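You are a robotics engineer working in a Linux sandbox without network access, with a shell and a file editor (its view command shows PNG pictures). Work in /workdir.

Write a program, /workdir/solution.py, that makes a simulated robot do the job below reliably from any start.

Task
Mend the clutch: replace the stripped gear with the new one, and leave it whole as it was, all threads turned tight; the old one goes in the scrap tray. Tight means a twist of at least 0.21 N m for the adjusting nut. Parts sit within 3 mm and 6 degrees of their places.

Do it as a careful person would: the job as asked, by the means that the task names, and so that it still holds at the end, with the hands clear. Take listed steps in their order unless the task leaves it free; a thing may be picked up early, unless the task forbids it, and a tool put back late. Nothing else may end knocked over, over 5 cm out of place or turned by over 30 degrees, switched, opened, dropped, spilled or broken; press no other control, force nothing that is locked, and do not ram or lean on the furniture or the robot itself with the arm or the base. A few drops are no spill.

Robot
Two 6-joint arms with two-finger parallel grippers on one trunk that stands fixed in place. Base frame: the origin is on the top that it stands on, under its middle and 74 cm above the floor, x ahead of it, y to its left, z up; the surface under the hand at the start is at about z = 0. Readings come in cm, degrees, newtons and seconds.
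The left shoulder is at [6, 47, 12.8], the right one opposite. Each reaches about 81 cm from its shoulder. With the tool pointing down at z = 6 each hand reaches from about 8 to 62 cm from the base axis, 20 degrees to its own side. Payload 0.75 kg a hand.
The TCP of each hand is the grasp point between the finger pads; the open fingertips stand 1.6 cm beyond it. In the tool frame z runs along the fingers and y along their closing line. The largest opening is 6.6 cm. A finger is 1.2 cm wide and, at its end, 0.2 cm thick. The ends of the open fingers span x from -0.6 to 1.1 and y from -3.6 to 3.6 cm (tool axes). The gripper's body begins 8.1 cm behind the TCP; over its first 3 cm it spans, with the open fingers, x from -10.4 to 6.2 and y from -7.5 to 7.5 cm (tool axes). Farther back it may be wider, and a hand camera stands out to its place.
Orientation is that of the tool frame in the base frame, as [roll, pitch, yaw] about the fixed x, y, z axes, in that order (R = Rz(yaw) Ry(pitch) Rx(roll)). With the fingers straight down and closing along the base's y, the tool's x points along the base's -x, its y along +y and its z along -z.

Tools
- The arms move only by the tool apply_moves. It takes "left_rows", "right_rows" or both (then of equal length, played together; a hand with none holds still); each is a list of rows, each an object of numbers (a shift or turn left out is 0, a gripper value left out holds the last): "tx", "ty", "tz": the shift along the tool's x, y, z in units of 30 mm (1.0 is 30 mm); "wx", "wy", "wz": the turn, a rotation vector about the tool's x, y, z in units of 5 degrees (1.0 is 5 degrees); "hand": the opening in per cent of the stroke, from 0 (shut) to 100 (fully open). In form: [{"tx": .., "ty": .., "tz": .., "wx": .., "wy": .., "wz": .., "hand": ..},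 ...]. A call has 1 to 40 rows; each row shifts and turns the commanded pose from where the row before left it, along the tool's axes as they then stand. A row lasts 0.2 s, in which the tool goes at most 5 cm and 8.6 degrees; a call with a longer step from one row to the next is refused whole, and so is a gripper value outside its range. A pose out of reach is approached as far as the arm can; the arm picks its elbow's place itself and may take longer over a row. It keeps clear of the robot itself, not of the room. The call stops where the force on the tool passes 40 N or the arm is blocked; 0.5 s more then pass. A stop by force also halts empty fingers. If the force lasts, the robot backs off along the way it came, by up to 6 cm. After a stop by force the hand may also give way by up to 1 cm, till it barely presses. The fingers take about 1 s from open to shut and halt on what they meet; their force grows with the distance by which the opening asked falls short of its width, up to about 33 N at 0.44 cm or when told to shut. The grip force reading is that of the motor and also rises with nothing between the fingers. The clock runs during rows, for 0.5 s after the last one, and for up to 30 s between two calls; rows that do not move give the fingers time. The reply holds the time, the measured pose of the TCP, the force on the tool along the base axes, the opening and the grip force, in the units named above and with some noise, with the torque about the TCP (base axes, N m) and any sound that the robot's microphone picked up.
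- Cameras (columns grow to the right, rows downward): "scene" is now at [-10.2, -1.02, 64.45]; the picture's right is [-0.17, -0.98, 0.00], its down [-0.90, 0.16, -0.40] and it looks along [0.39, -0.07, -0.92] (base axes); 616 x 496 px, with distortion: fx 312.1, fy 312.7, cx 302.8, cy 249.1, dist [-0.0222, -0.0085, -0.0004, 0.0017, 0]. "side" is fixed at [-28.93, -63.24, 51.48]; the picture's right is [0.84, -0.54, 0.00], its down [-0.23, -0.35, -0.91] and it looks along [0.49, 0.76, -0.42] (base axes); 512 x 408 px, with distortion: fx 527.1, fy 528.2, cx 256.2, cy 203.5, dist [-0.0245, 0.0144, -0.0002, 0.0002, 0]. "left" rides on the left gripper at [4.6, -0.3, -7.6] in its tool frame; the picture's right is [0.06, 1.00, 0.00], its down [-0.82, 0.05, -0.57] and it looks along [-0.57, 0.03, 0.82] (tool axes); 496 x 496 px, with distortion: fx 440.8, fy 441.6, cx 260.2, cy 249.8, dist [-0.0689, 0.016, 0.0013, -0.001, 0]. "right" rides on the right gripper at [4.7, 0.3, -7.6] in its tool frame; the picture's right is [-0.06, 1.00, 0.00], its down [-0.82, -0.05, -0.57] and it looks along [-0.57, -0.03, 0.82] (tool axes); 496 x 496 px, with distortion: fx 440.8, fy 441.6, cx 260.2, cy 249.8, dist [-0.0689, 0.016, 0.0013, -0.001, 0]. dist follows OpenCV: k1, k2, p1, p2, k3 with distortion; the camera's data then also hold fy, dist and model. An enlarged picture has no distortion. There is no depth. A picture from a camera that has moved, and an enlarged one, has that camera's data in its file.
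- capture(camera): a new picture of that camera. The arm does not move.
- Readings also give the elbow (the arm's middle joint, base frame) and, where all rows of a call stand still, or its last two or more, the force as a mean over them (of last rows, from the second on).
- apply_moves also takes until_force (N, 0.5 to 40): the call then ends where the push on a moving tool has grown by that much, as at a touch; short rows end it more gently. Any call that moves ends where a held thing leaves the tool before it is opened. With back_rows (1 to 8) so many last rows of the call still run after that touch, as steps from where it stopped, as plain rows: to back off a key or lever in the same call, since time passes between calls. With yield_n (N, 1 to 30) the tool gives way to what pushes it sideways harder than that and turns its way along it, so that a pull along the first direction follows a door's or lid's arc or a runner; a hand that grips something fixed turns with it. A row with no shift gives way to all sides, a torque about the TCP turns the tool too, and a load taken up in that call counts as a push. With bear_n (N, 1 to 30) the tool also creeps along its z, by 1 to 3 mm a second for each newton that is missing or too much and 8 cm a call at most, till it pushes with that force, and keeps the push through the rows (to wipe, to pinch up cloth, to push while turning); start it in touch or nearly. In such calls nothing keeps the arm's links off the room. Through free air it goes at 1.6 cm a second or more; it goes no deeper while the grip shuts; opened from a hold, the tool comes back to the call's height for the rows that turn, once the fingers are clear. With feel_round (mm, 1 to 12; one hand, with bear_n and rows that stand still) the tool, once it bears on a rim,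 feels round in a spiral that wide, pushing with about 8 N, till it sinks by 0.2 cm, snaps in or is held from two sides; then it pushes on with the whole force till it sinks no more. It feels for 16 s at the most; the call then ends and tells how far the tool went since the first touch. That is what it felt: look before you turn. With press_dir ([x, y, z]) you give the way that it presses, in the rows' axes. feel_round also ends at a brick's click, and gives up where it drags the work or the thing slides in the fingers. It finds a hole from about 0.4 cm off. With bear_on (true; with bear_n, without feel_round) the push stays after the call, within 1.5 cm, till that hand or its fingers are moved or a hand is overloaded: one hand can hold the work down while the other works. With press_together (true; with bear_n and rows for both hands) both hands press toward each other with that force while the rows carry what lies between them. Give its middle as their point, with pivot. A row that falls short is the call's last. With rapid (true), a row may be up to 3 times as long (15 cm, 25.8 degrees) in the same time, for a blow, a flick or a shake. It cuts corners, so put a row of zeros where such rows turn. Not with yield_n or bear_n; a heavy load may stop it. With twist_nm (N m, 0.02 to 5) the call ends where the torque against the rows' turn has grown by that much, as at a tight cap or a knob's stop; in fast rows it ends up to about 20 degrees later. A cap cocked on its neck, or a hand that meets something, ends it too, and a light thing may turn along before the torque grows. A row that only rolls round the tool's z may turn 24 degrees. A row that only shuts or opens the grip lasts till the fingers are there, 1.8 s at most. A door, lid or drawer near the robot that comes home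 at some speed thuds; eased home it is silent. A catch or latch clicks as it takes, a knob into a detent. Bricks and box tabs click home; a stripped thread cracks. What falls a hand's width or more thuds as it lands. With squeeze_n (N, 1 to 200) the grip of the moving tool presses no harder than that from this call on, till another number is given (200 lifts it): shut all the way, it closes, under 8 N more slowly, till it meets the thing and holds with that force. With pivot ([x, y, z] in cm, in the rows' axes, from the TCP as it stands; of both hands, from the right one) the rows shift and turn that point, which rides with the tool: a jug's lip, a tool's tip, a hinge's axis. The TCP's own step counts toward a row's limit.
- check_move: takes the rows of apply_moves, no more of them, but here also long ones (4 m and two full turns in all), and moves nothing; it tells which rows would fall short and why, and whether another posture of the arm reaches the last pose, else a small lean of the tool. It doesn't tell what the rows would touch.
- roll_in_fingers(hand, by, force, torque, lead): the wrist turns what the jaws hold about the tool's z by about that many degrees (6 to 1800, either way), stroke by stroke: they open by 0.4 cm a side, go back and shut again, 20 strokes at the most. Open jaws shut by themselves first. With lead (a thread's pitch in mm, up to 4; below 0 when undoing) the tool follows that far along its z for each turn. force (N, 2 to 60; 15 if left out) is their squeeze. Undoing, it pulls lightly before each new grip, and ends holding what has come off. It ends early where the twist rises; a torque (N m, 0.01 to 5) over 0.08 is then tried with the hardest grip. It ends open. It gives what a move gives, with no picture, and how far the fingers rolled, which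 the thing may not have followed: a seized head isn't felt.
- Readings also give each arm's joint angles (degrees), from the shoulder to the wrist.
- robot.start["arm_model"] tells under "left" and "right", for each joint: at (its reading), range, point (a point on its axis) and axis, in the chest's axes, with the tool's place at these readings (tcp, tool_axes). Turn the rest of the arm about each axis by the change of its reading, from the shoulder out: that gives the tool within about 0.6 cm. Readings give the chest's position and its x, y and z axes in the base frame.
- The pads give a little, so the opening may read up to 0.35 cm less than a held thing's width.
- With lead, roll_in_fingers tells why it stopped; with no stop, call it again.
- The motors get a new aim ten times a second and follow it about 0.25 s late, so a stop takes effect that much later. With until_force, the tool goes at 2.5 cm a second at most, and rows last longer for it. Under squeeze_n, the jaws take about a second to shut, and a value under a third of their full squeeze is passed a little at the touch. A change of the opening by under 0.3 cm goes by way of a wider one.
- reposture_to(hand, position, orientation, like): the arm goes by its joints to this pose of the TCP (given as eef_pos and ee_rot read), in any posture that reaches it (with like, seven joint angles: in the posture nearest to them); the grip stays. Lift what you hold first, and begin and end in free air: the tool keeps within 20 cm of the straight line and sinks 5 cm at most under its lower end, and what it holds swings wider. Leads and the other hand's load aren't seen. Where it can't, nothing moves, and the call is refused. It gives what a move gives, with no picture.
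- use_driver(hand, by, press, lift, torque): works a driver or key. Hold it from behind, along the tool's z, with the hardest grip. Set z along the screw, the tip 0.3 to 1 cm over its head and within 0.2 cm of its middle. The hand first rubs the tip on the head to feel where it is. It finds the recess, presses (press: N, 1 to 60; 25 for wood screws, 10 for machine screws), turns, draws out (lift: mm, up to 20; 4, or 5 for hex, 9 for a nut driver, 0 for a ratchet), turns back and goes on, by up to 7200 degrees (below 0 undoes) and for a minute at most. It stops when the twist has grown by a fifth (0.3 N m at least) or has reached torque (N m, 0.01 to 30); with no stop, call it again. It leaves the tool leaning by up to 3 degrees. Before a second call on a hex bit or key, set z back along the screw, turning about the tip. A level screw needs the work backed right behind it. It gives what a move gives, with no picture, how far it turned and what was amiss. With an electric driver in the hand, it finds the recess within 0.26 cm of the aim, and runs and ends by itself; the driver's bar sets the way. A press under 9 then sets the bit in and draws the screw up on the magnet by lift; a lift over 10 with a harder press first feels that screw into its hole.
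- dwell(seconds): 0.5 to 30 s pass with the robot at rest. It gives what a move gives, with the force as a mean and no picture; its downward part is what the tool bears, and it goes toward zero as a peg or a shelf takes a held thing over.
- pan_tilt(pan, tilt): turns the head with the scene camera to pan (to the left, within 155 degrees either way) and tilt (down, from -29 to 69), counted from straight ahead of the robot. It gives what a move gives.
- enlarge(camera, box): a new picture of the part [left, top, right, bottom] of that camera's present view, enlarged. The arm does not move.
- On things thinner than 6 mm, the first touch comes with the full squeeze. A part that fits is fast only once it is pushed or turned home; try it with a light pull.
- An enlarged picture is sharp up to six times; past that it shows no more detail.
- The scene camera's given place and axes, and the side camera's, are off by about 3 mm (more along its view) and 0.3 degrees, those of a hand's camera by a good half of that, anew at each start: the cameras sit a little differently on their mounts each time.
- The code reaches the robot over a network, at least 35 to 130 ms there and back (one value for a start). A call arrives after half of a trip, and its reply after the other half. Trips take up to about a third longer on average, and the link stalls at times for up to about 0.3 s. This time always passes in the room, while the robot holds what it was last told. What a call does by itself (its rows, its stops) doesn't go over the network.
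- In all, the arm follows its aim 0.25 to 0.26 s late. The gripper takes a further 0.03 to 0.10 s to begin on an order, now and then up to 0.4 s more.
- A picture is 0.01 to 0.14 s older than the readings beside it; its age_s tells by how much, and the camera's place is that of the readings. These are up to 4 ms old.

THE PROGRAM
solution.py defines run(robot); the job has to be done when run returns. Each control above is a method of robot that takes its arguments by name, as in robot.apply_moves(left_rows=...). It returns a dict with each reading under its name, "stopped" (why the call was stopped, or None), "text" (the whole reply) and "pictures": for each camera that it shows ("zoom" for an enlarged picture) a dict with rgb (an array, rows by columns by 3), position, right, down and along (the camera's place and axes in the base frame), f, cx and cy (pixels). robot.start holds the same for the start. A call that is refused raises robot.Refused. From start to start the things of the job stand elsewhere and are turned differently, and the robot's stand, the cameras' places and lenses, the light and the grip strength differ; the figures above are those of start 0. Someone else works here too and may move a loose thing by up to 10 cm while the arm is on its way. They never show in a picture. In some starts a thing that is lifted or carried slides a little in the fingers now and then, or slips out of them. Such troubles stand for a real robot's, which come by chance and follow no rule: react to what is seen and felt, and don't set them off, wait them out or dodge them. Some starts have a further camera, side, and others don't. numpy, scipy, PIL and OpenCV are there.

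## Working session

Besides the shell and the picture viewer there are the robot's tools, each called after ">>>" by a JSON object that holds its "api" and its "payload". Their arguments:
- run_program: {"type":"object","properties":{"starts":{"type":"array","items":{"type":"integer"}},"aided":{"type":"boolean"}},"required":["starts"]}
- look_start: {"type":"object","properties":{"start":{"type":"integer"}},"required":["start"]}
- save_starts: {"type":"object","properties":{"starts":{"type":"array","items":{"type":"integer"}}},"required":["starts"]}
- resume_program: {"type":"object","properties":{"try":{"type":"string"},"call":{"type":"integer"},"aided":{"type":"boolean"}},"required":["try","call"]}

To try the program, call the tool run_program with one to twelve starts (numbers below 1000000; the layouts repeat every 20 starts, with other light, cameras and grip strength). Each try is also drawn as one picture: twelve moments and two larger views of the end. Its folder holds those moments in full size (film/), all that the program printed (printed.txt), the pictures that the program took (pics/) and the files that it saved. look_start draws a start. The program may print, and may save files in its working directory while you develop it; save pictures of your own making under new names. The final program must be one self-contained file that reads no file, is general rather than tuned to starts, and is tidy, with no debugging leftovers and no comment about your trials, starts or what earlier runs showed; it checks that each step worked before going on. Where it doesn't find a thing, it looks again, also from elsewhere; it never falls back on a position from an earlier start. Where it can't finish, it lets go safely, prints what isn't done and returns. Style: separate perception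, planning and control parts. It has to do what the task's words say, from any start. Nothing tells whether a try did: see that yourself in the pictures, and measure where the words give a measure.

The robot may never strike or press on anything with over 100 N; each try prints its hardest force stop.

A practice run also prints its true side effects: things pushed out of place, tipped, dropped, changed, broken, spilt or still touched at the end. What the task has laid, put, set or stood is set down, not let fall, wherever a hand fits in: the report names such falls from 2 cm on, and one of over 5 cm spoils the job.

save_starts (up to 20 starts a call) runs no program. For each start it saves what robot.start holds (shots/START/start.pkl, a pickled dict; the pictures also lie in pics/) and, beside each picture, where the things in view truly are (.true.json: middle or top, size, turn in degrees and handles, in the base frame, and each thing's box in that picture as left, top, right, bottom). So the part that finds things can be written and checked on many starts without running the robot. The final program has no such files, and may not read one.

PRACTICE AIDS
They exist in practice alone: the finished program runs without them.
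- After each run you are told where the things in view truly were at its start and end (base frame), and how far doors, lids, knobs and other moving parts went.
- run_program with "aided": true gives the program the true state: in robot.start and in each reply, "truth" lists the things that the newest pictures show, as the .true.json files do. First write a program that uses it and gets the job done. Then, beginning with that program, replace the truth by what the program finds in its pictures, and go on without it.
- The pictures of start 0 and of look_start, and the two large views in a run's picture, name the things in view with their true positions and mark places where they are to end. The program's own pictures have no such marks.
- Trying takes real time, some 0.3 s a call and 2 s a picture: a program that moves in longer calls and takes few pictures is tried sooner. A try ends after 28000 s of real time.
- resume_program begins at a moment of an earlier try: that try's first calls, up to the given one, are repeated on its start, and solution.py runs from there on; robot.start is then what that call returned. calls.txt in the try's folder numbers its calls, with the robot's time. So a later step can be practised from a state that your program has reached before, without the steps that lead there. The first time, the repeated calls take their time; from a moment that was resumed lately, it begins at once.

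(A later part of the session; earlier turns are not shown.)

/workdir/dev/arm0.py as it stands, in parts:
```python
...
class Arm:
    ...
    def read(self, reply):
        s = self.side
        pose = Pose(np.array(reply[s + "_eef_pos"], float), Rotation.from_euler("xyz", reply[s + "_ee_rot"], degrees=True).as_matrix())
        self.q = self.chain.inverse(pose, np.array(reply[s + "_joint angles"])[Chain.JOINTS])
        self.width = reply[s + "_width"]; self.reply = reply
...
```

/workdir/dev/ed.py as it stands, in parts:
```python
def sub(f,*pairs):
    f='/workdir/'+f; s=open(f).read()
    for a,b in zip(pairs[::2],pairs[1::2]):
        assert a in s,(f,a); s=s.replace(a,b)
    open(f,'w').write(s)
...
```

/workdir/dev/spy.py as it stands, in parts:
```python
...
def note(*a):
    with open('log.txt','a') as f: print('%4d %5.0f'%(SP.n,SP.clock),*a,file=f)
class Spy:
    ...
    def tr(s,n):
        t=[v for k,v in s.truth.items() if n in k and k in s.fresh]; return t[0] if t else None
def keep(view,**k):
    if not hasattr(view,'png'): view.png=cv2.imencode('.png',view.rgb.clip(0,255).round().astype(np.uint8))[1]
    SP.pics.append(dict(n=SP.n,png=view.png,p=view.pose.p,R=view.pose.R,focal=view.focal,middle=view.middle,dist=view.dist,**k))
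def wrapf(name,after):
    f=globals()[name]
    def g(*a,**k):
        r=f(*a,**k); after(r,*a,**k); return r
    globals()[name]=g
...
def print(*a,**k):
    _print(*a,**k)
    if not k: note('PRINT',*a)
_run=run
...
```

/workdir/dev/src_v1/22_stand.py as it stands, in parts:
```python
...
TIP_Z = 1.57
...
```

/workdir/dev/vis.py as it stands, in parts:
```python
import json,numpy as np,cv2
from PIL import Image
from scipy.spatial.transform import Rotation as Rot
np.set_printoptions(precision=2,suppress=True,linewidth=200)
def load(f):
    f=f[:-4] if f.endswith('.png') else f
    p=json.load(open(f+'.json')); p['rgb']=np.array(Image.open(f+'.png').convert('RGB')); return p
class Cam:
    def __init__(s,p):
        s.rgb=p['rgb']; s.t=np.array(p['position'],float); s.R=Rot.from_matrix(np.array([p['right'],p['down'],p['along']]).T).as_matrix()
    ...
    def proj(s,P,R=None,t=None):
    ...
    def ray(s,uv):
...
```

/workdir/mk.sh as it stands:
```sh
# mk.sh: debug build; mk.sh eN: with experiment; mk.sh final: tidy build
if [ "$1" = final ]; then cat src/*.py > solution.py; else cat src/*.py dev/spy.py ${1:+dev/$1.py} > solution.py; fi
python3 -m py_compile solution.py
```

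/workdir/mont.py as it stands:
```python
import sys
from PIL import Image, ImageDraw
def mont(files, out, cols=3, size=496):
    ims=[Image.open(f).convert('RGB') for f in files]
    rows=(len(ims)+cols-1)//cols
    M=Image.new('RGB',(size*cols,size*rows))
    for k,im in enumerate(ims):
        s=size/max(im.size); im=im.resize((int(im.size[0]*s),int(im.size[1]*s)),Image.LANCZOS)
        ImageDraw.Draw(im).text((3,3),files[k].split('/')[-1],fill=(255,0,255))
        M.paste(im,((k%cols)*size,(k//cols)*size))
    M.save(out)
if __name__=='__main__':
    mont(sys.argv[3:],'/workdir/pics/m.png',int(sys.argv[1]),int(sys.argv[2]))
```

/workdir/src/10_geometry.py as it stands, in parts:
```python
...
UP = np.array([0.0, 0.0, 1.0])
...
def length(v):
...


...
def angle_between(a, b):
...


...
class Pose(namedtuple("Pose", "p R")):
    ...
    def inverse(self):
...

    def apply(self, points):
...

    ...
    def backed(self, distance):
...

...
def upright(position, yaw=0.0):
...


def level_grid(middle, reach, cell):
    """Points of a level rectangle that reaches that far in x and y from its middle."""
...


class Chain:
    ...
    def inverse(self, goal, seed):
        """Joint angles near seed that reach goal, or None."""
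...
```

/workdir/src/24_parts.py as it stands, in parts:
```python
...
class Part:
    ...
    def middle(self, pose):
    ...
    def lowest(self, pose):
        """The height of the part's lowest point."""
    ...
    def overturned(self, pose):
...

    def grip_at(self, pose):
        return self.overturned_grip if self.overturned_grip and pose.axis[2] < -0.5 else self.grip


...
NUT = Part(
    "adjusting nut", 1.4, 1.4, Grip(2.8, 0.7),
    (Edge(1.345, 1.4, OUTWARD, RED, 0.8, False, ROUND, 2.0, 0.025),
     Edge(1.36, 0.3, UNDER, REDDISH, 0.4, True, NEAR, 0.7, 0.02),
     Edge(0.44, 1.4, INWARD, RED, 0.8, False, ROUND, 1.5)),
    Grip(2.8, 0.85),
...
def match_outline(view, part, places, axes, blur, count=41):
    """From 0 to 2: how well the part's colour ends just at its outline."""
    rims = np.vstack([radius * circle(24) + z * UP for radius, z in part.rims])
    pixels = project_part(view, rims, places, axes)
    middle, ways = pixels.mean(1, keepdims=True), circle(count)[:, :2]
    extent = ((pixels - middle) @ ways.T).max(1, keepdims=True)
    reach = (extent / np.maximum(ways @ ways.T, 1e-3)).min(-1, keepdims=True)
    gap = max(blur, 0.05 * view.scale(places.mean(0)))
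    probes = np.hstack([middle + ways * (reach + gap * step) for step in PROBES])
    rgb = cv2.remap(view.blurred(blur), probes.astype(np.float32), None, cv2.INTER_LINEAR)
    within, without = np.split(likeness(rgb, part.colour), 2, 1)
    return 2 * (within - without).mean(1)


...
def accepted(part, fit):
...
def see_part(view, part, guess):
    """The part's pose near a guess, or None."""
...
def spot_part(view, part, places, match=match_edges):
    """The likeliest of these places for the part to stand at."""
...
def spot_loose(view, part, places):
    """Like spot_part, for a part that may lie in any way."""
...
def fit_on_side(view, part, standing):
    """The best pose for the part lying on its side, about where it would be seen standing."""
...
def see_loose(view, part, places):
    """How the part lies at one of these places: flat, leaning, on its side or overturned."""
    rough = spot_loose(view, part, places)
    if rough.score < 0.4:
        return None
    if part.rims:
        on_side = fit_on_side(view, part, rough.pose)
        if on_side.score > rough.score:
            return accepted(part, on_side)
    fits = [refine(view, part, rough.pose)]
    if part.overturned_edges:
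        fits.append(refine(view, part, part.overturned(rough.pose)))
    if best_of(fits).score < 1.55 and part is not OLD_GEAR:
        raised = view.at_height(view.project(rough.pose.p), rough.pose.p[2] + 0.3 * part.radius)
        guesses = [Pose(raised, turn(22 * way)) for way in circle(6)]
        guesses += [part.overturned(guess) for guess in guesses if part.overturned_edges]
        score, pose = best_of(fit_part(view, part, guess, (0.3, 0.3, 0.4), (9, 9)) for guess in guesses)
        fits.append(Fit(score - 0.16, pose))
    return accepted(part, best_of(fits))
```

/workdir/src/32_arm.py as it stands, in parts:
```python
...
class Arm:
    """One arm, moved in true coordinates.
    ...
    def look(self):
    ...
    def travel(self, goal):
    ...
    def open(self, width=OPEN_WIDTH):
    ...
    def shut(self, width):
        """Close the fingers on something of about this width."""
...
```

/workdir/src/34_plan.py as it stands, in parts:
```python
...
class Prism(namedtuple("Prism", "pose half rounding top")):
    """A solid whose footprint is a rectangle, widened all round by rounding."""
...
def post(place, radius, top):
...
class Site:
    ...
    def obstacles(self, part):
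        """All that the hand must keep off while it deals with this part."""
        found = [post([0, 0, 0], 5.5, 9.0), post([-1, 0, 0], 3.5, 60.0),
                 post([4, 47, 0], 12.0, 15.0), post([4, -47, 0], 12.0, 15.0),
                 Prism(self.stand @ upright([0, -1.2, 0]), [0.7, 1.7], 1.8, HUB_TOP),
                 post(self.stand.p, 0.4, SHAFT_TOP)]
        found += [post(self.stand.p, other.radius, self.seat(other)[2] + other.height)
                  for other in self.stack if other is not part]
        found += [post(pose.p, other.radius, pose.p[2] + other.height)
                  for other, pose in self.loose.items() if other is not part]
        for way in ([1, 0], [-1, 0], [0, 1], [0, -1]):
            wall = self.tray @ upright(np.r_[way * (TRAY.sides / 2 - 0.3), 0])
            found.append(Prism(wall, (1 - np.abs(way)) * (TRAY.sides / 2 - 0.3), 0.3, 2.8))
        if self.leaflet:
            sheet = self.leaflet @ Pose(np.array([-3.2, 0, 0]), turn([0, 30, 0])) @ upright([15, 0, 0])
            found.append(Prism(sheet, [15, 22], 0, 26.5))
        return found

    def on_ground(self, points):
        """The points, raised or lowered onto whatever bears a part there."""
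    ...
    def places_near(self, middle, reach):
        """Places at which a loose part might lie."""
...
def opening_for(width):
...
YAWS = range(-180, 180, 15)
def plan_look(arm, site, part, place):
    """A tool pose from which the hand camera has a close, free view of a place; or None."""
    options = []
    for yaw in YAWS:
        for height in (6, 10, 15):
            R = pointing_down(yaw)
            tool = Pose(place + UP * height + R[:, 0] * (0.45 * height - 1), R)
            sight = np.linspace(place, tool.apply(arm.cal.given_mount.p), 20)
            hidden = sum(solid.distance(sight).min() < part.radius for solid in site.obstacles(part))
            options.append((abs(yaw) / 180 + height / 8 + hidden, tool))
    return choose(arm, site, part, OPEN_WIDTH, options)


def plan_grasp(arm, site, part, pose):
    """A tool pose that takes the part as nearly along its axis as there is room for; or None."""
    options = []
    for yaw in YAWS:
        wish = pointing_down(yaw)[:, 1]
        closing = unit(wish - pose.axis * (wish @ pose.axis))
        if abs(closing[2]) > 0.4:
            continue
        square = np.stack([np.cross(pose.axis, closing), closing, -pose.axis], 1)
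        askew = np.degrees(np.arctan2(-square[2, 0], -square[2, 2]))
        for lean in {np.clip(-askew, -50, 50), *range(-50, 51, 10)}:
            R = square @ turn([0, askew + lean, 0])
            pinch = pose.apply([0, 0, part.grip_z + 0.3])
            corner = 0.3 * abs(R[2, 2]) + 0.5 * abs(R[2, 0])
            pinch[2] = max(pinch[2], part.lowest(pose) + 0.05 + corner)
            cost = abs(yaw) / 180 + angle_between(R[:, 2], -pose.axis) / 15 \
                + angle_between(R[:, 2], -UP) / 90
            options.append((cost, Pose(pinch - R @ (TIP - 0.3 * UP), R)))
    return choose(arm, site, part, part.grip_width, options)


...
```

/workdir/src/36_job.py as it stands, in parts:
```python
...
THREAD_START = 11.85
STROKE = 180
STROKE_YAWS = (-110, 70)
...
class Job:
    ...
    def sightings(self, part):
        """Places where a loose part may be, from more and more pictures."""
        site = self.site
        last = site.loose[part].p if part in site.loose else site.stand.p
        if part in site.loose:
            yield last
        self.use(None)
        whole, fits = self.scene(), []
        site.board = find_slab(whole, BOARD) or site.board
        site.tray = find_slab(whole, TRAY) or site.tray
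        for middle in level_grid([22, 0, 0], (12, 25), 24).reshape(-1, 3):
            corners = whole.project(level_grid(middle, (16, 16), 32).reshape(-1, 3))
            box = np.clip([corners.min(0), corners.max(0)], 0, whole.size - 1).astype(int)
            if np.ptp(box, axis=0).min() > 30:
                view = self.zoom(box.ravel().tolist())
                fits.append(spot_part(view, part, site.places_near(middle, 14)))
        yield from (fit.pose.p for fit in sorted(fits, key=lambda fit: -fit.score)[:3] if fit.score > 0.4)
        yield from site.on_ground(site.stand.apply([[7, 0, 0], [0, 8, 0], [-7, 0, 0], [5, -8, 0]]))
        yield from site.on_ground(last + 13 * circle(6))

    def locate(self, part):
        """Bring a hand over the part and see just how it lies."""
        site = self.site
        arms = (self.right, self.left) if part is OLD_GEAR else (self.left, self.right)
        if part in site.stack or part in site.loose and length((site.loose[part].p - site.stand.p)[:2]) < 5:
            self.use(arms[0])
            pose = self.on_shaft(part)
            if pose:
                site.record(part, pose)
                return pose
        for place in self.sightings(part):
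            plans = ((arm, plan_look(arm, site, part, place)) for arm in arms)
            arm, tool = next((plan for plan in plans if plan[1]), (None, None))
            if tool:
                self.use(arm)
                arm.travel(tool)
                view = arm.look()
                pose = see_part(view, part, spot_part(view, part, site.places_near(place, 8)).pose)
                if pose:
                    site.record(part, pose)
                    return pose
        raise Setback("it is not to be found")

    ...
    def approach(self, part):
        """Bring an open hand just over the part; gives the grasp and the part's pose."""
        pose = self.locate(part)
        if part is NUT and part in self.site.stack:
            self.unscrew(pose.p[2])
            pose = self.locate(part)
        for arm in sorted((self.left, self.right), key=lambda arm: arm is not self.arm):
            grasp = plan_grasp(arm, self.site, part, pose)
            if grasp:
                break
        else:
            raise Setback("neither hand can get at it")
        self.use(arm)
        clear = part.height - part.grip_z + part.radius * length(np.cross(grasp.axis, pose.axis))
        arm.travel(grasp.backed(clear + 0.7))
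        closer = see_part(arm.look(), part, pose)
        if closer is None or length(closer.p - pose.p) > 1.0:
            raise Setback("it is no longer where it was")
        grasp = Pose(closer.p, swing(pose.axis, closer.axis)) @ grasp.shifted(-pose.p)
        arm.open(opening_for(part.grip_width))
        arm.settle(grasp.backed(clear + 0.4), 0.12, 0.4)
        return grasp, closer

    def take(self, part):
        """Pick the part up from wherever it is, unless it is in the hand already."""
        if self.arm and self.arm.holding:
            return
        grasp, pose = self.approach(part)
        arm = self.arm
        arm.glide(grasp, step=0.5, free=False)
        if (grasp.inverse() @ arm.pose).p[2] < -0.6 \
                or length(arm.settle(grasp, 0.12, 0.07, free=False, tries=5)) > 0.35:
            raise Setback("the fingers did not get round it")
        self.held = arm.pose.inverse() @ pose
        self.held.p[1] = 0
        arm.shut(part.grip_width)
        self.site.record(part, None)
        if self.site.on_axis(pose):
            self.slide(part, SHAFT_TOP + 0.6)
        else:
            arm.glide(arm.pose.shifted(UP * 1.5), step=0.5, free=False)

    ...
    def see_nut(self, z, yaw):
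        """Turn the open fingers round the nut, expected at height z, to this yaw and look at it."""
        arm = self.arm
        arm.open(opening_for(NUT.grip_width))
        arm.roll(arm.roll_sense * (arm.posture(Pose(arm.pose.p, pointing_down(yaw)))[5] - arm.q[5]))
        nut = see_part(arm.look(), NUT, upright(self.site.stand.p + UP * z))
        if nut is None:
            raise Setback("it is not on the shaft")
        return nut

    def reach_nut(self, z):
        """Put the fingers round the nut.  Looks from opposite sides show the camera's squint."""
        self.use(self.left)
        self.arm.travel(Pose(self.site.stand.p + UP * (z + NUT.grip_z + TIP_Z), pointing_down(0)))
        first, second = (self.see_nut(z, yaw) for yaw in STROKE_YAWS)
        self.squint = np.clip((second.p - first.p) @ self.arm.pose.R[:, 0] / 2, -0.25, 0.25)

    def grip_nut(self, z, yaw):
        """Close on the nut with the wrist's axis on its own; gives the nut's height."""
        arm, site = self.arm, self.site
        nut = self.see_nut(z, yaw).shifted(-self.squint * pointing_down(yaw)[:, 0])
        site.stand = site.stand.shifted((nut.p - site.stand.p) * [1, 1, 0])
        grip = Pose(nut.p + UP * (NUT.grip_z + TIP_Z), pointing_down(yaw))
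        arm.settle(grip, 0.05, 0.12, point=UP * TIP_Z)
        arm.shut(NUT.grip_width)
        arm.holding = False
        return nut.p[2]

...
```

```bash
cd /workdir && cat dev/spy.py dev/ed.py dev/ld.py dev/d2.py lg.sh; ls dev runs
```

```text
import pickle, time, traceback
np.set_printoptions(precision=2,suppress=True,linewidth=220)
def note(*a):
    with open('log.txt','a') as f: print('%4d %5.0f'%(SP.n,SP.clock),*a,file=f)
class Spy:
    def __init__(s,robot): s.r=robot; s.start=robot.start; s.Refused=robot.Refused; s.n=0; s.clock=0; s.truth={}; s.pics=[]; s.fresh=set()
    def __getattr__(s,name):
        def f(**k):
            r=getattr(s.r,name)(**k); s.n+=1
            if name=='check_move':
                if 'short' in r['text']: note('    check',r['text'][-150:-60])
                return r
            if r.get('pictures'): s.fresh={t['name'] for t in r.get('truth',[])}
            for t in r.get('truth',[]):
                if 'centre' in t: s.truth[t['name']]=t
            if 'clock' in r:
                s.clock=r['clock']
                extra=[l for l in r['text'].split('\n') if not l.startswith(('left_','right_','chest','head','clock','left joints','right joints'))]
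                if extra or r['stopped']: note('   #',name,r['stopped'],[e for e in extra if str(r['stopped']) not in e])
            return r
        return f
    def tr(s,n):
        t=[v for k,v in s.truth.items() if n in k and k in s.fresh]; return t[0] if t else None
def keep(view,**k):
    if not hasattr(view,'png'): view.png=cv2.imencode('.png',view.rgb.clip(0,255).round().astype(np.uint8))[1]
    SP.pics.append(dict(n=SP.n,png=view.png,p=view.pose.p,R=view.pose.R,focal=view.focal,middle=view.middle,dist=view.dist,**k))
def wrapf(name,after):
    f=globals()[name]
    def g(*a,**k):
        r=f(*a,**k); after(r,*a,**k); return r
    globals()[name]=g
def a_part(r,view,part,guess,*a,**k):
    t=SP.tr(part.name); who=traceback.extract_stack()[-3].name
    keep(view,kind='part',part=part.name,guess=tuple(guess),truth=t,who=who,got=r and tuple(r))
    note('  see',who,part.name,None if r is None else '%s lean %s moved %s'%(r.p,np.degrees(r.axis[:2]),r.p-guess.p),t and ('ERR %s tilt %s'%(r.apply([0,0,part.height/2])-t['centre'],t['tilt']) if r else 'TRUE %s tilt %s'%(t['centre'],t['tilt'])))
def a_spot(r,view,part,places,*a,**k):
    t=SP.tr(part.name); keep(view,kind='spot',part=part.name,truth=t,lo=places.min(0),hi=places.max(0))
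    if len(places)>200: note('  spot',part.name,'%.2f'%r.score,r.pose and r.pose.p,t and t['centre'])
def a_stand(r,view,stand):
    t=SP.tr('stand'); keep(view,kind='stand',q=view.q,guess=tuple(stand),truth=t,got=r and tuple(r))
    if r is None or length(r.p-stand.p)>.05: note('  stand',r and (r.p,round(turn_of(r.R)[2],1)),t and (t['centre'],t['yaw'],t['tilt']))
wrapf('see_part',a_part); wrapf('spot_part',a_spot); wrapf('see_stand',a_stand)
def wrapm(cls,name,after=None,before=None):
    f=getattr(cls,name)
    def g(s,*a,**k):
        if before: before(s,*a,**k)
        r=f(s,*a,**k)
        if after: after(s,r,*a,**k)
        return r
    setattr(cls,name,g)
def st(a,tag,*more):
    p=a.pose; note('   ',tag,p.p,'lean',np.degrees(p.axis[:2]),'q6 %.0f'%a.q[5],'F',a.force,'Tz',a.torque[2],'w',a.width,*more)
for n in ('take','park','scrap','mount','unscrew','tighten'):
    wrapm(Job,n,before=lambda s,*a,n=n,**k:note(n.upper(),a[0].name if a and hasattr(a[0],'name') else ''))
wrapm(Arm,'shut',lambda s,r,w:st(s,'shut',s.squeeze))
wrapm(Arm,'roll',lambda s,r,by,**k:st(s,'roll %d'%by))
wrapm(Arm,'glide',lambda s,r,*g,**k:st(s,'touch','miss',s.pose.p-g[-1].p) if s.holding and not k.get('free',True) or np.abs(s.force).max()>14 else None)
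def a_cal(s,r,v,m):
    note('cal',len(m),r,s.x[:12]); SP.pics.append(dict(kind='cal',q=v.q,marks=m,id=id(s),x=s.x.copy(),focal=v.focal,middle=v.middle,dist=v.dist))
wrapm(Calibration,'update',a_cal)
wrapm(Arm,'nudge',lambda s,r,d,*a,**k:st(s,'nudge',d) if not k.get('free',True) else None)
def b_settle(s,*a,**k): s.n0=SP.n
wrapm(Arm,'settle',lambda s,r,g,ac,al,point=TIP,**k:note('    settle',SP.n-s.n0,r) if SP.n-s.n0>4 else None,b_settle)
def b_follow(s,path,free): s.rec=dict(kind='move',side=s.side,n=SP.n,q0=s.q.copy(),path=np.array(path),band=s.band.copy(),free=free,who=traceback.extract_stack()[-3].name)
wrapm(Arm,'_follow',lambda s,r,*a:SP.pics.append(dict(s.rec,q1=s.q.copy(),F=s.force)),b_follow)
def anchor(s):
    if s.arm is s.right and 'gearbox stand' in SP.truth:
        t=SP.truth['gearbox stand']; s.site.stand=upright(np.array(t['centre'])*[1,1,0],t['yaw']+90)
wrapm(Arm,'wait',lambda s,r:note('    wait',s.torque[2],s.width))
wrapm(Job,'reach_nut',lambda s,r,z:note('SQUINT %.2f'%s.squint))
wrapm(Job,'wring',lambda s,r,d:note('WRING',r,d))
_print=print
def print(*a,**k):
    _print(*a,**k)
    if not k: note('PRINT',*a)
_run=run
def run(robot):
    global SP
    SP=Spy(robot)
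    try: (main if 'main' in globals() else _run)(SP)
    except Exception: note('CRASH',traceback.format_exc()); raise
    finally: pickle.dump(SP.pics,open('pics.pkl','wb')); note('END')
def sub(f,*pairs):
    f='/workdir/'+f; s=open(f).read()
    for a,b in zip(pairs[::2],pairs[1::2]):
        assert a in s,(f,a); s=s.replace(a,b)
    open(f,'w').write(s)
def cut(f,a,b,new):
    f='/workdir/'+f; s=open(f).read(); i=s.index(a); j=s.index(b,i+1) if b else len(s)
    open(f,'w').write(s[:i]+new+s[j:])
import sys,glob,json,pickle,time; sys.path.insert(0,'dev')
from vis import load
for f in sorted(glob.glob('src/*.py')): exec(compile(open(f).read(),f,'exec'))
np.set_printoptions(precision=2,suppress=True,linewidth=200)
def kept(d):
    v=View(dict(rgb=d['rgb'],position=d['p'],right=d['R'][:,0],down=d['R'][:,1],along=d['R'][:,2],f=d['focal'][0],fy=d['focal'][1],cx=d['middle'][0]+.5,cy=d['middle'][1]+.5,dist=d['dist'])); v.d=d; return v
def sheet(ims,cols=4,size=400,out='pics/m.png',labels=None):
    rows=(len(ims)+cols-1)//cols; M=np.zeros((rows*size,cols*size,3),np.uint8)
    for k,im in enumerate(ims):
        s=size/max(im.shape[:2]); im=cv2.resize(np.clip(im,0,255).astype(np.uint8),None,fx=s,fy=s,interpolation=cv2.INTER_AREA if s<1 else cv2.INTER_CUBIC)[:size,:size].copy()
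        if labels: cv2.putText(im,str(labels[k]),(3,13),0,0.45,(255,0,255),1)
        M[(k//cols)*size:(k//cols)*size+im.shape[0],(k%cols)*size:(k%cols)*size+im.shape[1]]=im
    cv2.imwrite(out,M[...,::-1])

PARTS={'nut':NUT,'spring':SPRING,'pressure':PLATE,'disc':DISC,'stripped':OLD_GEAR,'new':NEW_GEAR}
def tru(d,key):
    t=[v for k,v in d['truth'].items() if key in k][0]; return np.array(t['centre'])-UP*PARTS[key].height/2,t['tilt']
def overlay(v,part,pose,size=400,marg=1.35):
    c=v.project(pose.apply([0,0,part.height/2])); h=max(part.radius,1.1)*v.scale(pose.p)*marg; s=size/(2*h)
    M=np.array([[s,0,-s*(c[0]-h)],[0,s,-s*(c[1]-h)]]); im=cv2.warpAffine(v.rgb,M,(size,size),flags=cv2.INTER_CUBIC).clip(0,255).astype(np.uint8)
    y=unit(np.cross(pose.axis,v.pose.p-pose.p)); x=np.cross(y,pose.axis)
    for e in part.edges:
        for a in np.radians(np.linspace(*e.arc,30)):
            p=(v.project(pose.p+pose.axis*e.z+e.radius*(x*np.cos(a)+y*np.sin(a)))-c+h)*s
            cv2.circle(im,tuple(int(round(k*4)) for k in p),5,(0,255,255),-1,cv2.LINE_AA,2)
    return im

BYNAME={p.name:p for p in PARTS.values()}
def samples(pattern,kind='part',part=None):
    for f in sorted(glob.glob(f'runs/{pattern}/pics.pkl')):
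        for d in pickle.load(open(f,'rb')):
            if d.get('kind')==kind and (part is None or part in d['part']):
                d['run']=f.split('/')[1]; yield d
def view_of(d):
    return kept(dict(d,rgb=cv2.imdecode(d['png'],1)))
exec(open('dev/ld.py').read())
from multiprocessing import Pool
cv2.setNumThreads(1)
def f(d):
    v=view_of(d); part=BYNAME[d['part']]; t=d['truth']; c=np.array(t['centre'])
    g=d['ground'] if 'ground' in d else d['guess'][0][2]
    places=level_grid(np.r_[c[:2],g],(5,5),.25).reshape(-1,3); t0=time.time()
    r=spot_loose(v,part,places); p=see_loose(v,part,places); t0=time.time()-t0
    s=[r.score,fit_on_side(v,part,r.pose).score if part.rims else 0,refine(v,part,r.pose).score,refine(v,part,part.overturned(r.pose)).score]
    return '%s %d %s %s %s %.1fs'%(d['run'][4:],d['n'],part.name[-4:],np.array(s),p and '%s head %.0f tilt %.0f/%d'%(part.middle(p)-c,np.degrees(np.arctan2(p.axis[1],p.axis[0])),angle_between(p.axis,UP),t['tilt']),t0)
D=list(samples('018*','lie'))+list(samples('018*','liez'))
D+=[d for d in samples('017*') if d['who']=='locate' and d['truth'] and BYNAME[d['part']] in (NUT,SPRING,PLATE)][::2]+[d for d in samples('015_start6') if d['who']=='locate' and 'new' in d['part']]
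print('\n'.join(Pool().map(f,D)))
# lg.sh RUN [from [to]] [grep]
awk -v a=${2:-0} -v b=${3:-99999} '/CRASH/{print; exit} $1>=a && $1<=b {print}' runs/$1/log.txt | sed -E 's/ +/ /g; s/array|np.float64//g; s/adjusting |friction |pressure |see_//g; s/\[ /[/g; s/ \]/]/g' | grep -E "${4:-.}" | cut -c1-165
dev:
a1.py
a2.py
a3.py
a4.py
a5.py
a6.py
a7.py
arm0.py
b1.py
b2.py
b3.py
b4.py
b5.py
base.py
c1.py
c2.py
c3.py
c4.py
c5.py
c6.py
c7.py
c8.py
c9.py
cal.pkl
d1.py
d2.py
dbg.py
dbg0.py
e1.py
e10.py
e11.py
e2.py
e3.py
e4.py
e5.py
e6.py
e7.py
e8.py
e9.py
ed.py
kin.py
ld.py
old22.py
spy.py
src_v1
vis.py

runs:
002_start0
003_start4
004_start4
005_start12
005_start4
005_start5
005_start7
006_start4
006_start5
007_start4
008_start4
009_start4
010_start4
011_start4
012_start4
013_start4
014_start4
015_start0
015_start1
015_start10
015_start2
015_start3
015_start5
015_start6
015_start7
015_start8
015_start9
016_start8
017_start11
017_start13
017_start23
017_start28
018_start1
018_start5
018_start7
```

```bash
cd /workdir && export OMP_NUM_THREADS=1 OPENBLAS_NUM_THREADS=1 && nproc && python3 - <<'E'
exec(open('dev/ed.py').read())
sub('src/24_parts.py','"""From 0 to 2: how well','"""From 0 to 3: how well','return 2 * (within - without)','return 3 * (within - without)')
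sub('dev/d2.py','s=[r.score,','s=[spot_part(v,part,places).score,r.score,')
E
time python3 dev/d2.py
```

```text
1
start1 201  nut [0.96 0.76 1.65 1.25 1.24] [-0.6  -0.31 -0.  ] head 145 tilt 90/90 2.9s
start1 204  nut [0.97 0.97 1.98 1.27 1.21] [-0.68 -0.1   0.  ] head 142 tilt 90/90 2.8s
start1 207  nut [0.95 0.9  1.76 1.31 1.27] [-0.68 -0.22  0.  ] head 145 tilt 90/90 2.4s
start1 210  nut [1.   1.   2.21 1.26 1.12] [-0.67 -0.4   0.  ] head 147 tilt 90/90 2.4s
start1 213  nut [1.1  0.92 1.97 1.29 1.19] [-0.58 -0.38 -0.  ] head 147 tilt 90/90 2.6s
start1 216  nut [0.94 0.89 1.54 1.05 1.12] [-0.74 -0.04 -0.  ] head -42 tilt 90/90 2.8s
start1 219  nut [1.01 0.88 1.92 1.32 1.39] [-0.62 -0.19 -0.  ] head 147 tilt 90/90 3.1s
start1 222  nut [0.99 0.89 1.81 1.31 1.27] [-0.64 -0.23  0.  ] head 147 tilt 90/90 2.8s
start1 246 ring [1.38 1.35 1.77 1.49 1.46] [-0.41 -0.34  0.05] head -63 tilt 90/90 2.2s
start1 249 ring [1.17 1.08 2.09 1.51 1.51] [-0.41 -0.33  0.05] head -61 tilt 90/90 2.4s
start1 252 ring [1.14 0.78 1.9  1.53 1.53] [-0.39 -0.3   0.05] head -55 tilt 90/90 2.2s
start1 255 ring [1.14 0.87 1.99 1.6  1.6 ] [-0.37 -0.26  0.05] head -59 tilt 90/90 2.3s
start5 191  nut [1.11 0.83 2.18 1.23 1.15] [-0.7  -0.42  0.  ] head 123 tilt 90/90 2.8s
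start5 194  nut [1.04 0.89 2.25 1.27 1.24] [-0.7  -0.38 -0.  ] head 124 tilt 90/90 2.8s
start5 197  nut [1.13 0.87 2.04 1.21 1.15] [-0.63 -0.41  0.  ] head 124 tilt 90/90 2.8s
start5 200  nut [1.12 0.86 2.08 1.16 1.15] [-0.67 -0.4  -0.  ] head 124 tilt 90/90 2.5s
start5 224 ring [0.87 0.98 1.5  1.23 1.24] [-0.77 -0.32  0.05] head -31 tilt 90/90 2.1s
start5 227 ring [0.93 0.87 1.4  1.34 1.29] [-0.75 -0.34  0.05] head -31 tilt 90/90 2.2s
start5 230 ring [0.77 0.44 1.09 0.88 0.89] None 2.3s
start5 233 ring [1.13 1.   1.41 1.56 1.58] [-0.84 -0.16  0.05] head -35 tilt 90/90 2.4s
start5 236 ring [1.1  1.13 1.52 1.37 1.34] [-0.83 -0.23  0.05] head -32 tilt 90/90 2.4s
start5 239 ring [0.94 0.75 1.36 1.03 1.03] [-0.76 -0.15  0.05] head -33 tilt 90/90 2.2s
start5 242 ring [0.74 0.52 1.04 0.89 0.87] None 2.2s
start5 245 ring [0.92 0.89 1.44 1.43 1.44] [-0.74 -0.31  0.05] head -33 tilt 90/90 2.1s
start1 282  nut [1.12 1.15 1.9  1.33 1.32] [-0.15 -0.04  0.  ] head 141 tilt 90/90 2.6s
start1 284 ring [1.18 1.01 2.01 1.55 1.55] [-0.3  -0.18  0.05] head -59 tilt 90/90 2.1s
start1 286 late [1.39 1.39 0.   1.39 1.98] [ 0.15  0.   -0.  ] head -9 tilt 180/180 0.9s
start11 201  nut [1.82 2.04 1.42 1.82 1.66] [ 0.14 -0.21  0.  ] head -53 tilt 0/0 3.5s
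start11 252 late [1.66 1.66 0.   1.67 1.17] [ 0.13 -0.21 -0.01] head -6 tilt 0/0 0.9s
start11 408 ring [1.92 2.3  1.37 1.92 1.92] [ 0.2  -0.29  0.01] head -55 tilt 0/0 2.6s
start13 173  nut [1.82 2.09 1.36 1.82 1.63] [ 0.45 -0.07  0.  ] head -85 tilt 0/0 3.6s
start13 222 late [1.71 1.71 0.   1.71 1.55] [ 0.26 -0.   -0.01] head 36 tilt 0/0 0.9s
start13 370 ring [2.02 2.53 1.54 2.02 2.02] [ 0.42  0.14 -0.  ] head 77 tilt 0/0 2.7s
start23 178  nut [1.91 2.22 1.42 1.91 1.73] [ 0.32 -0.11  0.  ] head -60 tilt 0/0 3.5s
start23 229 late [1.49 1.49 0.   1.9  1.72] [ 0.34 -0.05 -0.2 ] head -92 tilt 12/14 1.0s
start23 401 ring [2.04 2.45 1.58 2.04 2.04] [ 0.29 -0.    0.  ] head 53 tilt 0/0 2.7s
start28 165  nut [1.85 2.12 1.35 1.85 1.7 ] [-0.    0.63  0.  ] head -59 tilt 0/0 3.5s
start28 216 ring [2.   2.39 1.45 2.   2.  ] [0.1  0.46 0.  ] head 9 tilt 0/0 2.6s
start28 378 late [1.99 1.99 0.   1.99 1.59] [ 0.1   0.63 -0.  ] head 118 tilt 0/0 0.9s
start28 440  nut [1.94 2.14 1.34 1.94 1.77] [-0.19  0.6   0.  ] head 89 tilt 0/0 3.5s
start6 28 gear [0.4  0.4  0.   0.4  0.41] None 2.0s
start6 30 gear [1.02 1.02 0.   1.33 1.33] [ 0.62 -0.4  -0.01] head 1 tilt 15/16 1.9s
start6 273 gear [1.07 1.07 0.   1.38 1.4 ] [ 0.61 -0.34 -0.03] head -0 tilt 14/16 2.0s
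real	2m1.004s
user	3m38.713s
sys	0m0.923s
```

```bash
cd /workdir && python3 - <<'E'
exec(open('dev/ed.py').read())
sub('src/24_parts.py','''    rough = spot_loose(view, part, places)
    if rough.score < 0.4:
        return None
    if part.rims:
        on_side = fit_on_side(view, part, rough.pose)
        if on_side.score > rough.score:
            return accepted(part, on_side)
''','''    rough = spot_part(view, part, places)
    doubtful = part.rims and rough.score < 1.6
    if doubtful:
        rough = spot_loose(view, part, places)
    if rough.score < 0.4:
        return None
    if doubtful:
        on_side = fit_on_side(view, part, rough.pose)
        if on_side.score > rough.score:
            return accepted(part, on_side)
''','''    def grip_at(self, pose):''','''    def facing(self, pose, way):
        """The same pose; but if both ends are alike, the one that points that way is the top."""
        return self.overturned(pose) if pose.axis @ way < 0 and not self.overturned_grip else pose

    def grip_at(self, pose):''')
sub('src/34_plan.py','''    options = []
    for yaw in YAWS:
        wish''','''    grip, options = part.grip_at(pose), []
    for yaw in YAWS:
        wish''','pinch = pose.apply([0, 0, part.grip_z + 0.3])','pinch = pose.apply(UP * grip.z)',
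'''            cost = abs(yaw) / 180 + angle_between(R[:, 2], -pose.axis) / 15 \\
                + angle_between(R[:, 2], -UP) / 90
''','''            back = -R[:, 2]
            cost = (abs(yaw) / 180 + angle_between(back, UP) / 90
                    + angle_between(back, part.facing(pose, back).axis) / 15)
''','part.grip_width, options','grip.width, options',
'if abs(closing[2]) > 0.4:','if abs(closing[2]) > 0.4 or closing @ wish < 0.9:',
'''post(pose.p, other.radius, pose.p[2] + other.height)
''','''post(other.middle(pose), other.radius, 2 * other.middle(pose)[2] - other.lowest(pose))
''')
sub('src/36_job.py','fits.append(spot_part(view, part, site.places_near(middle, 14)))','fits.append(spot_loose(view, part, site.places_near(middle, 14)))',
'''                view = arm.look()
                pose = see_part(view, part, spot_part(view, part, site.places_near(place, 8)).pose)
''','''                pose = see_loose(arm.look(), part, site.places_near(place, 8))
''',
'''        clear = part.height - part.grip_z + part.radius * length(np.cross(grasp.axis, pose.axis))
        arm.travel(grasp.backed(clear + 0.7))
''','''        clear = TIP_Z - part.lowest(grasp.inverse() @ pose)
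        arm.travel(grasp.backed(clear + 0.7))
''','opening_for(part.grip_width)','opening_for(part.grip_at(pose).width)','arm.shut(part.grip_width)','arm.shut(part.grip_at(pose).width)',
'''        self.held = arm.pose.inverse() @ pose
        self.held.p[1] = 0
''','''        self.held = part.facing(arm.pose.inverse() @ pose, -UP)
        self.held.p[1] = 0
''','NUT.grip_width','NUT.grip.width','(z + NUT.grip_z + TIP_Z)','(z + NUT_REACH)','(NUT.grip_z + TIP_Z)','NUT_REACH',
'STROKE = 180','NUT_REACH = TIP_Z + 0.4\nSTROKE = 180')
sub('dev/spy.py',"wrapf('see_part',a_part);","""def a_loose(r,view,part,places):
    t=SP.tr(part.name); keep(view,kind='loose',part=part.name,truth=t,places=places.astype(np.float16),got=r and tuple(r))
    note('  loose',part.name,r and '%s axis %s'%(r.p,r.axis),t and ('ERR %s tilt %s'%(part.middle(r)-t['centre'],t['tilt']) if r else 'TRUE %s tilt %s'%(t['centre'],t['tilt'])))
wrapf('see_loose',a_loose); wrapf('see_part',a_part);""")
E
grep -n "grip_z\|grip_width" src/*.py dev/src_v1/24* | head; cat dev/e11.py | head -50
```

```text
dev/src_v1/24_parts.py:14:    """A part's frame is at its foot.  It is taken with the fingertips grip_z above that."""
dev/src_v1/24_parts.py:18:    grip_width: float
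dev/src_v1/24_parts.py:19:    grip_z: float

def main(robot):
    job=Job(robot); job.prepare(NEW_GEAR); arm=job.left; site=job.site
    rng=np.random.default_rng(int(abs(robot.start['left_eef_pos'][0])*100+robot.start['pictures']['left']['f']*10))
    for part in (NUT,SPRING,PLATE):
        job.take(part)
        spot=next(site.free_spots(NEW_GEAR,[arm.shoulder,np.array([6,55,0])]))
        way=unit((spot-arm.shoulder)*[1,1,0]); yaw=np.degrees(np.arctan2(way[1],way[0]))
        arm.travel(Pose(spot+UP*20,pointing_down(yaw)))
        lean=rng.choice([90,140]) if part is NUT else 90 if part is SPRING else 130
        arm.glide(Pose(spot+UP*22,turn(UP*35)@pointing_down(yaw)))
        a=arm.pose; path=[Pose(a.p,a.R@turn([0,-k,0])) for k in (45,90,lean)]
        arm.glide(*path,path[-1].shifted(-UP*(11 if lean==90 else 0)))
        arm.open(); arm.wait(); site.record(part,upright(spot)); arm.glide(*path[::-1],a)
        job.use(None); job.scene(); t=SP.tr(part.name); job.use(arm)
        if not t: note('LOST'); continue
        p=site.on_ground(np.array(t['centre'])); site.record(part,upright(p)); note('LIES',part.name,t)
        for k in range(8):
            R=pointing_down(rng.uniform(-150,60)); h=rng.choice([4,6,6,10]); R=R@turn([0,rng.choice([0,0,40]),0])
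            tool=choose(arm,site,part,6.6,[(0,Pose(p-R[:,2]*h+R[:,0]*(.45*h-1)+rng.normal(0,.8,3)*[1,1,0],R))])
            if tool:
                arm.travel(tool); v=arm.look(); keep(v,kind='lie',part=part.name,truth=t,ground=p[2])
    job.use(None); whole=job.scene()
    for part in (NUT,SPRING,PLATE):
        t=SP.tr(part.name)
        if t:
            c=whole.project(level_grid(np.array(t['centre']),(16,16),32).reshape(-1,3)); box=np.clip([c.min(0),c.max(0)],0,whole.size-1).astype(int)
            keep(job.zoom(box.ravel().tolist()),kind='liez',part=part.name,truth=t,ground=site.on_ground(np.array(t['centre']))[2]); job.scene()
```

```bash
cd /workdir && ls runs/018_start7 runs/018_start7/film | head -30; sh lg.sh 018_start7 150 400 '#|LIES|CRASH|PRINT' | tail; ls shots/7/pics
```

```text
runs/018_start7:
calls.txt
film
film.png
log.txt
pics
pics.pkl
printed.txt
solution.py

runs/018_start7/film:
00_0s.png
01_13s.png
02_27s.png
03_53s.png
04_70s.png
05_95s.png
06_112s.png
07_142s.png
08_179s.png
09_223s.png
10_263s.png
11_311s.png
 167 311 CRASH Traceback (most recent call last):
000_left.json
000_left.png
000_left.true.json
000_right.json
000_right.png
000_right.true.json
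000_scene.json
000_scene.png
000_scene.true.json
000_side.json
000_side.png
000_side.true.json
```

```bash
cd /workdir && python3 mont.py 2 640 start0/pics/000_side.png $(ls shots/7/pics/*scene.png) && echo ok
```

```text
ok
```

View /workdir/pics/m.png

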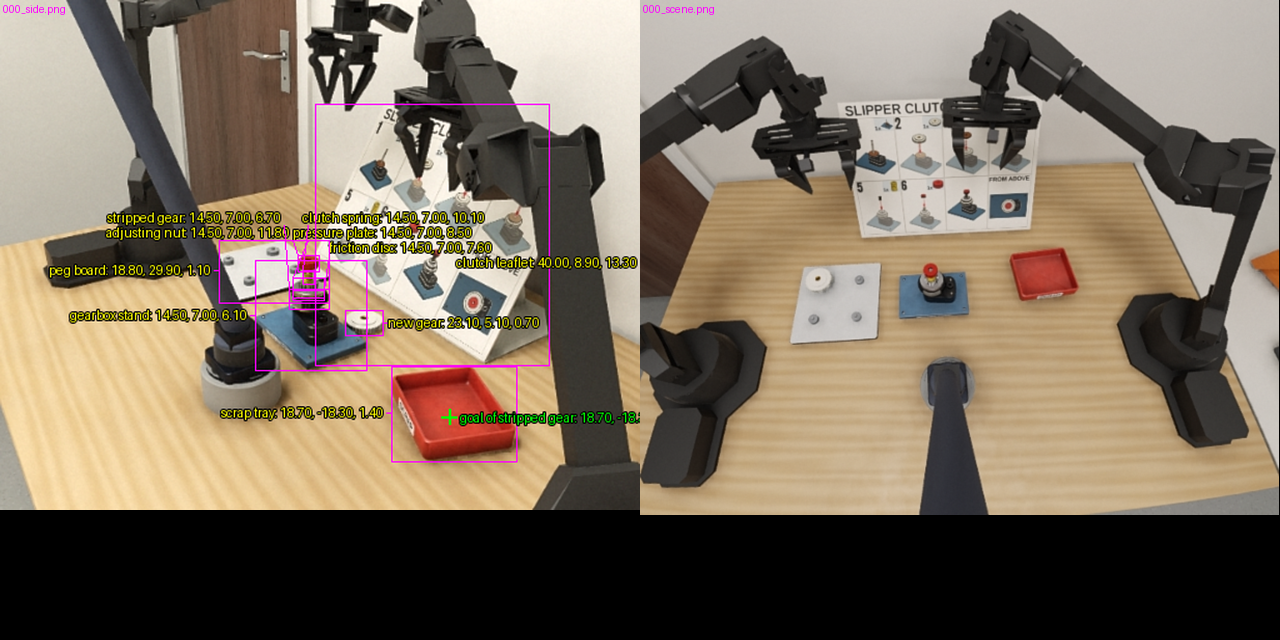

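```bash
cd /workdir && for r in 015_start8 016_start8 017_start28; do echo $r; grep -B2 -A4 -i -E "left the|slipped|no longer held|leaves" runs/$r/log.txt | sed -E 's/ +/ /g' | cut -c1-200 | head -24; done; python3 - <<'E'
import json,glob,numpy as np
R={}
for s in range(20):
    for t in json.load(open(f'shots/{s}/pics/000_scene.true.json')) if isinstance(json.load(open(f'shots/{s}/pics/000_scene.true.json')),list) else json.load(open(f'shots/{s}/pics/000_scene.true.json'))['things']:
        if 'centre' in t: R.setdefault(t['name'],[]).append(t['centre'])
for k,v in R.items(): print(k,len(v),np.min(v,0),np.max(v,0))
E
```

```text
015_start8
 307 609 MOUNT friction disc
 309 616 stand None ([19.5, 2.0, 6.1], -90.0, 0)
 310 618 # apply_moves stopped in row 5 (left hand): the held thing left the tool; the commanded pose is now the measured one []
 310 618 PRINT friction disc: it slipped out of the fingers; trying again
 313 623 TAKE friction disc
 313 623 LOCATE friction disc
 315 626 see on_shaft friction disc None TRUE [17.7, -7.9, 0.3] tilt 0
 317 630 spot friction disc 0.03 [26.01 4.47 -0. ] [17.7, -7.9, 0.3]
016_start8
017_start28
 155 282 PARK adjusting nut
 156 282 see see_held adjusting nut [19.5 2.37 12.7 ] lean [-0.25 0.01] moved [ 0.03 -0.01 -0. ] ERR [-0.01 0.47 -0. ] tilt 0
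 158 289 # apply_moves stopped in row 28 (left hand): the held thing left the tool; the commanded pose is now the measured one []
 158 289 PRINT adjusting nut: it slipped out of the fingers
 159 291 wait 0.02 0.0
 162 295 TAKE adjusting nut
 165 302 spot adjusting nut 1.88 [10.8 2.53 0. ] [10.8, 1.9, 0.7]
 165 302 see locate adjusting nut [10.8 2.54 0. ] lean [-0.01 0.01] moved [-0. 0. 0.] ERR [-0. 0.64 0. ] tilt 0
--
 252 465 PARK friction disc
 253 465 see see_held friction disc [19.5 2.46 12.61] lean [ 0.06 -0.18] moved [ 0.02 -0.01 0.01] ERR [-0. 0.46 -0.04] tilt 0
 255 473 # apply_moves stopped in row 32 (left hand): the held thing left the tool; the commanded pose is now the measured one []
 255 473 PRINT friction disc: it slipped out of the fingers
 256 474 wait 0.01 0.0
 259 479 TAKE friction disc
 262 482 spot friction disc 2.06 [16.89 23.15 0.8 ] [17.0, 22.5, 1.1]
 262 482 see locate friction disc [16.89 23.15 0.8 ] lean [ 0. -0.] moved [ 0. 0. -0.] ERR [-0.11 0.65 -0.05] tilt 0
new gear 20 [11.4  3.4  0.7] [38.2 27.2  2.4]
friction disc 20 [14.5 -3.   7.6] [24.5  7.   7.6]
pressure plate 20 [14.5 -3.   8.5] [24.5  7.   8.5]
clutch spring 20 [14.5 -3.  10.1] [24.5  7.  10.1]
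adjusting nut 20 [14.5 -3.  11.8] [24.5  7.  11.8]
stripped gear 20 [14.5 -3.   6.7] [24.5  7.   6.7]
clutch leaflet 20 [39.5 -5.9 13.3] [50.3 17.9 13.3]
gearbox stand 19 [14.5 -3.   6.1] [24.5  7.   6.1]
scrap tray 17 [ 10.6 -26.8   1.4] [ 25.5 -12.5   1.4]
peg board 20 [14.5 18.   1.1] [28.4 29.9  1.1]
```

```bash
cd /workdir && python3 - <<'E'
exec(open('dev/ed.py').read())
sub('src/34_plan.py','''            found.append(Prism(sheet, [15, 22], 0, 26.5))
        return found
''','''            found.append(Prism(sheet, [15, 22], 0, 26.5))
        back = self.leaflet.p[0] + 12 if self.leaflet else 47
        return found + [Prism(upright([back + 50, 0, 0]), [50, 200], 0, 100)]
''')
sub('src/36_job.py','level_grid([22, 0, 0], (12, 25), 24)','level_grid([23, 2, 0], (13, 26), 26)','level_grid(middle, (16, 16), 32)','level_grid(middle, (17, 17), 34)','site.places_near(middle, 14)','site.places_near(middle, 15)')
E
cat > dev/e12.py <<'E'

def main(robot):
    rng=np.random.default_rng(int(abs(robot.start['left_eef_pos'][0])*100+robot.start['pictures']['left']['f']*10))
    send=Arm._send; left=[4]
    def _send(s,rows,**o):
        if s.holding and len(rows)>14 and not o and left[0] and rng.random()<0.16:
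            left[0]-=1; k=rng.integers(2,len(rows)-4)
            send(s,rows[:k]+[dict(rows[k],hand=100.)]); note('INJECT',s.pose.p); send(s,[{'hand':0.},{},{}])
            rows=rows[k+1:]
        return send(s,rows,**o)
    Arm._send=_send
    _run(robot)
E
sh mk.sh e12
```

```text
(no output)
```

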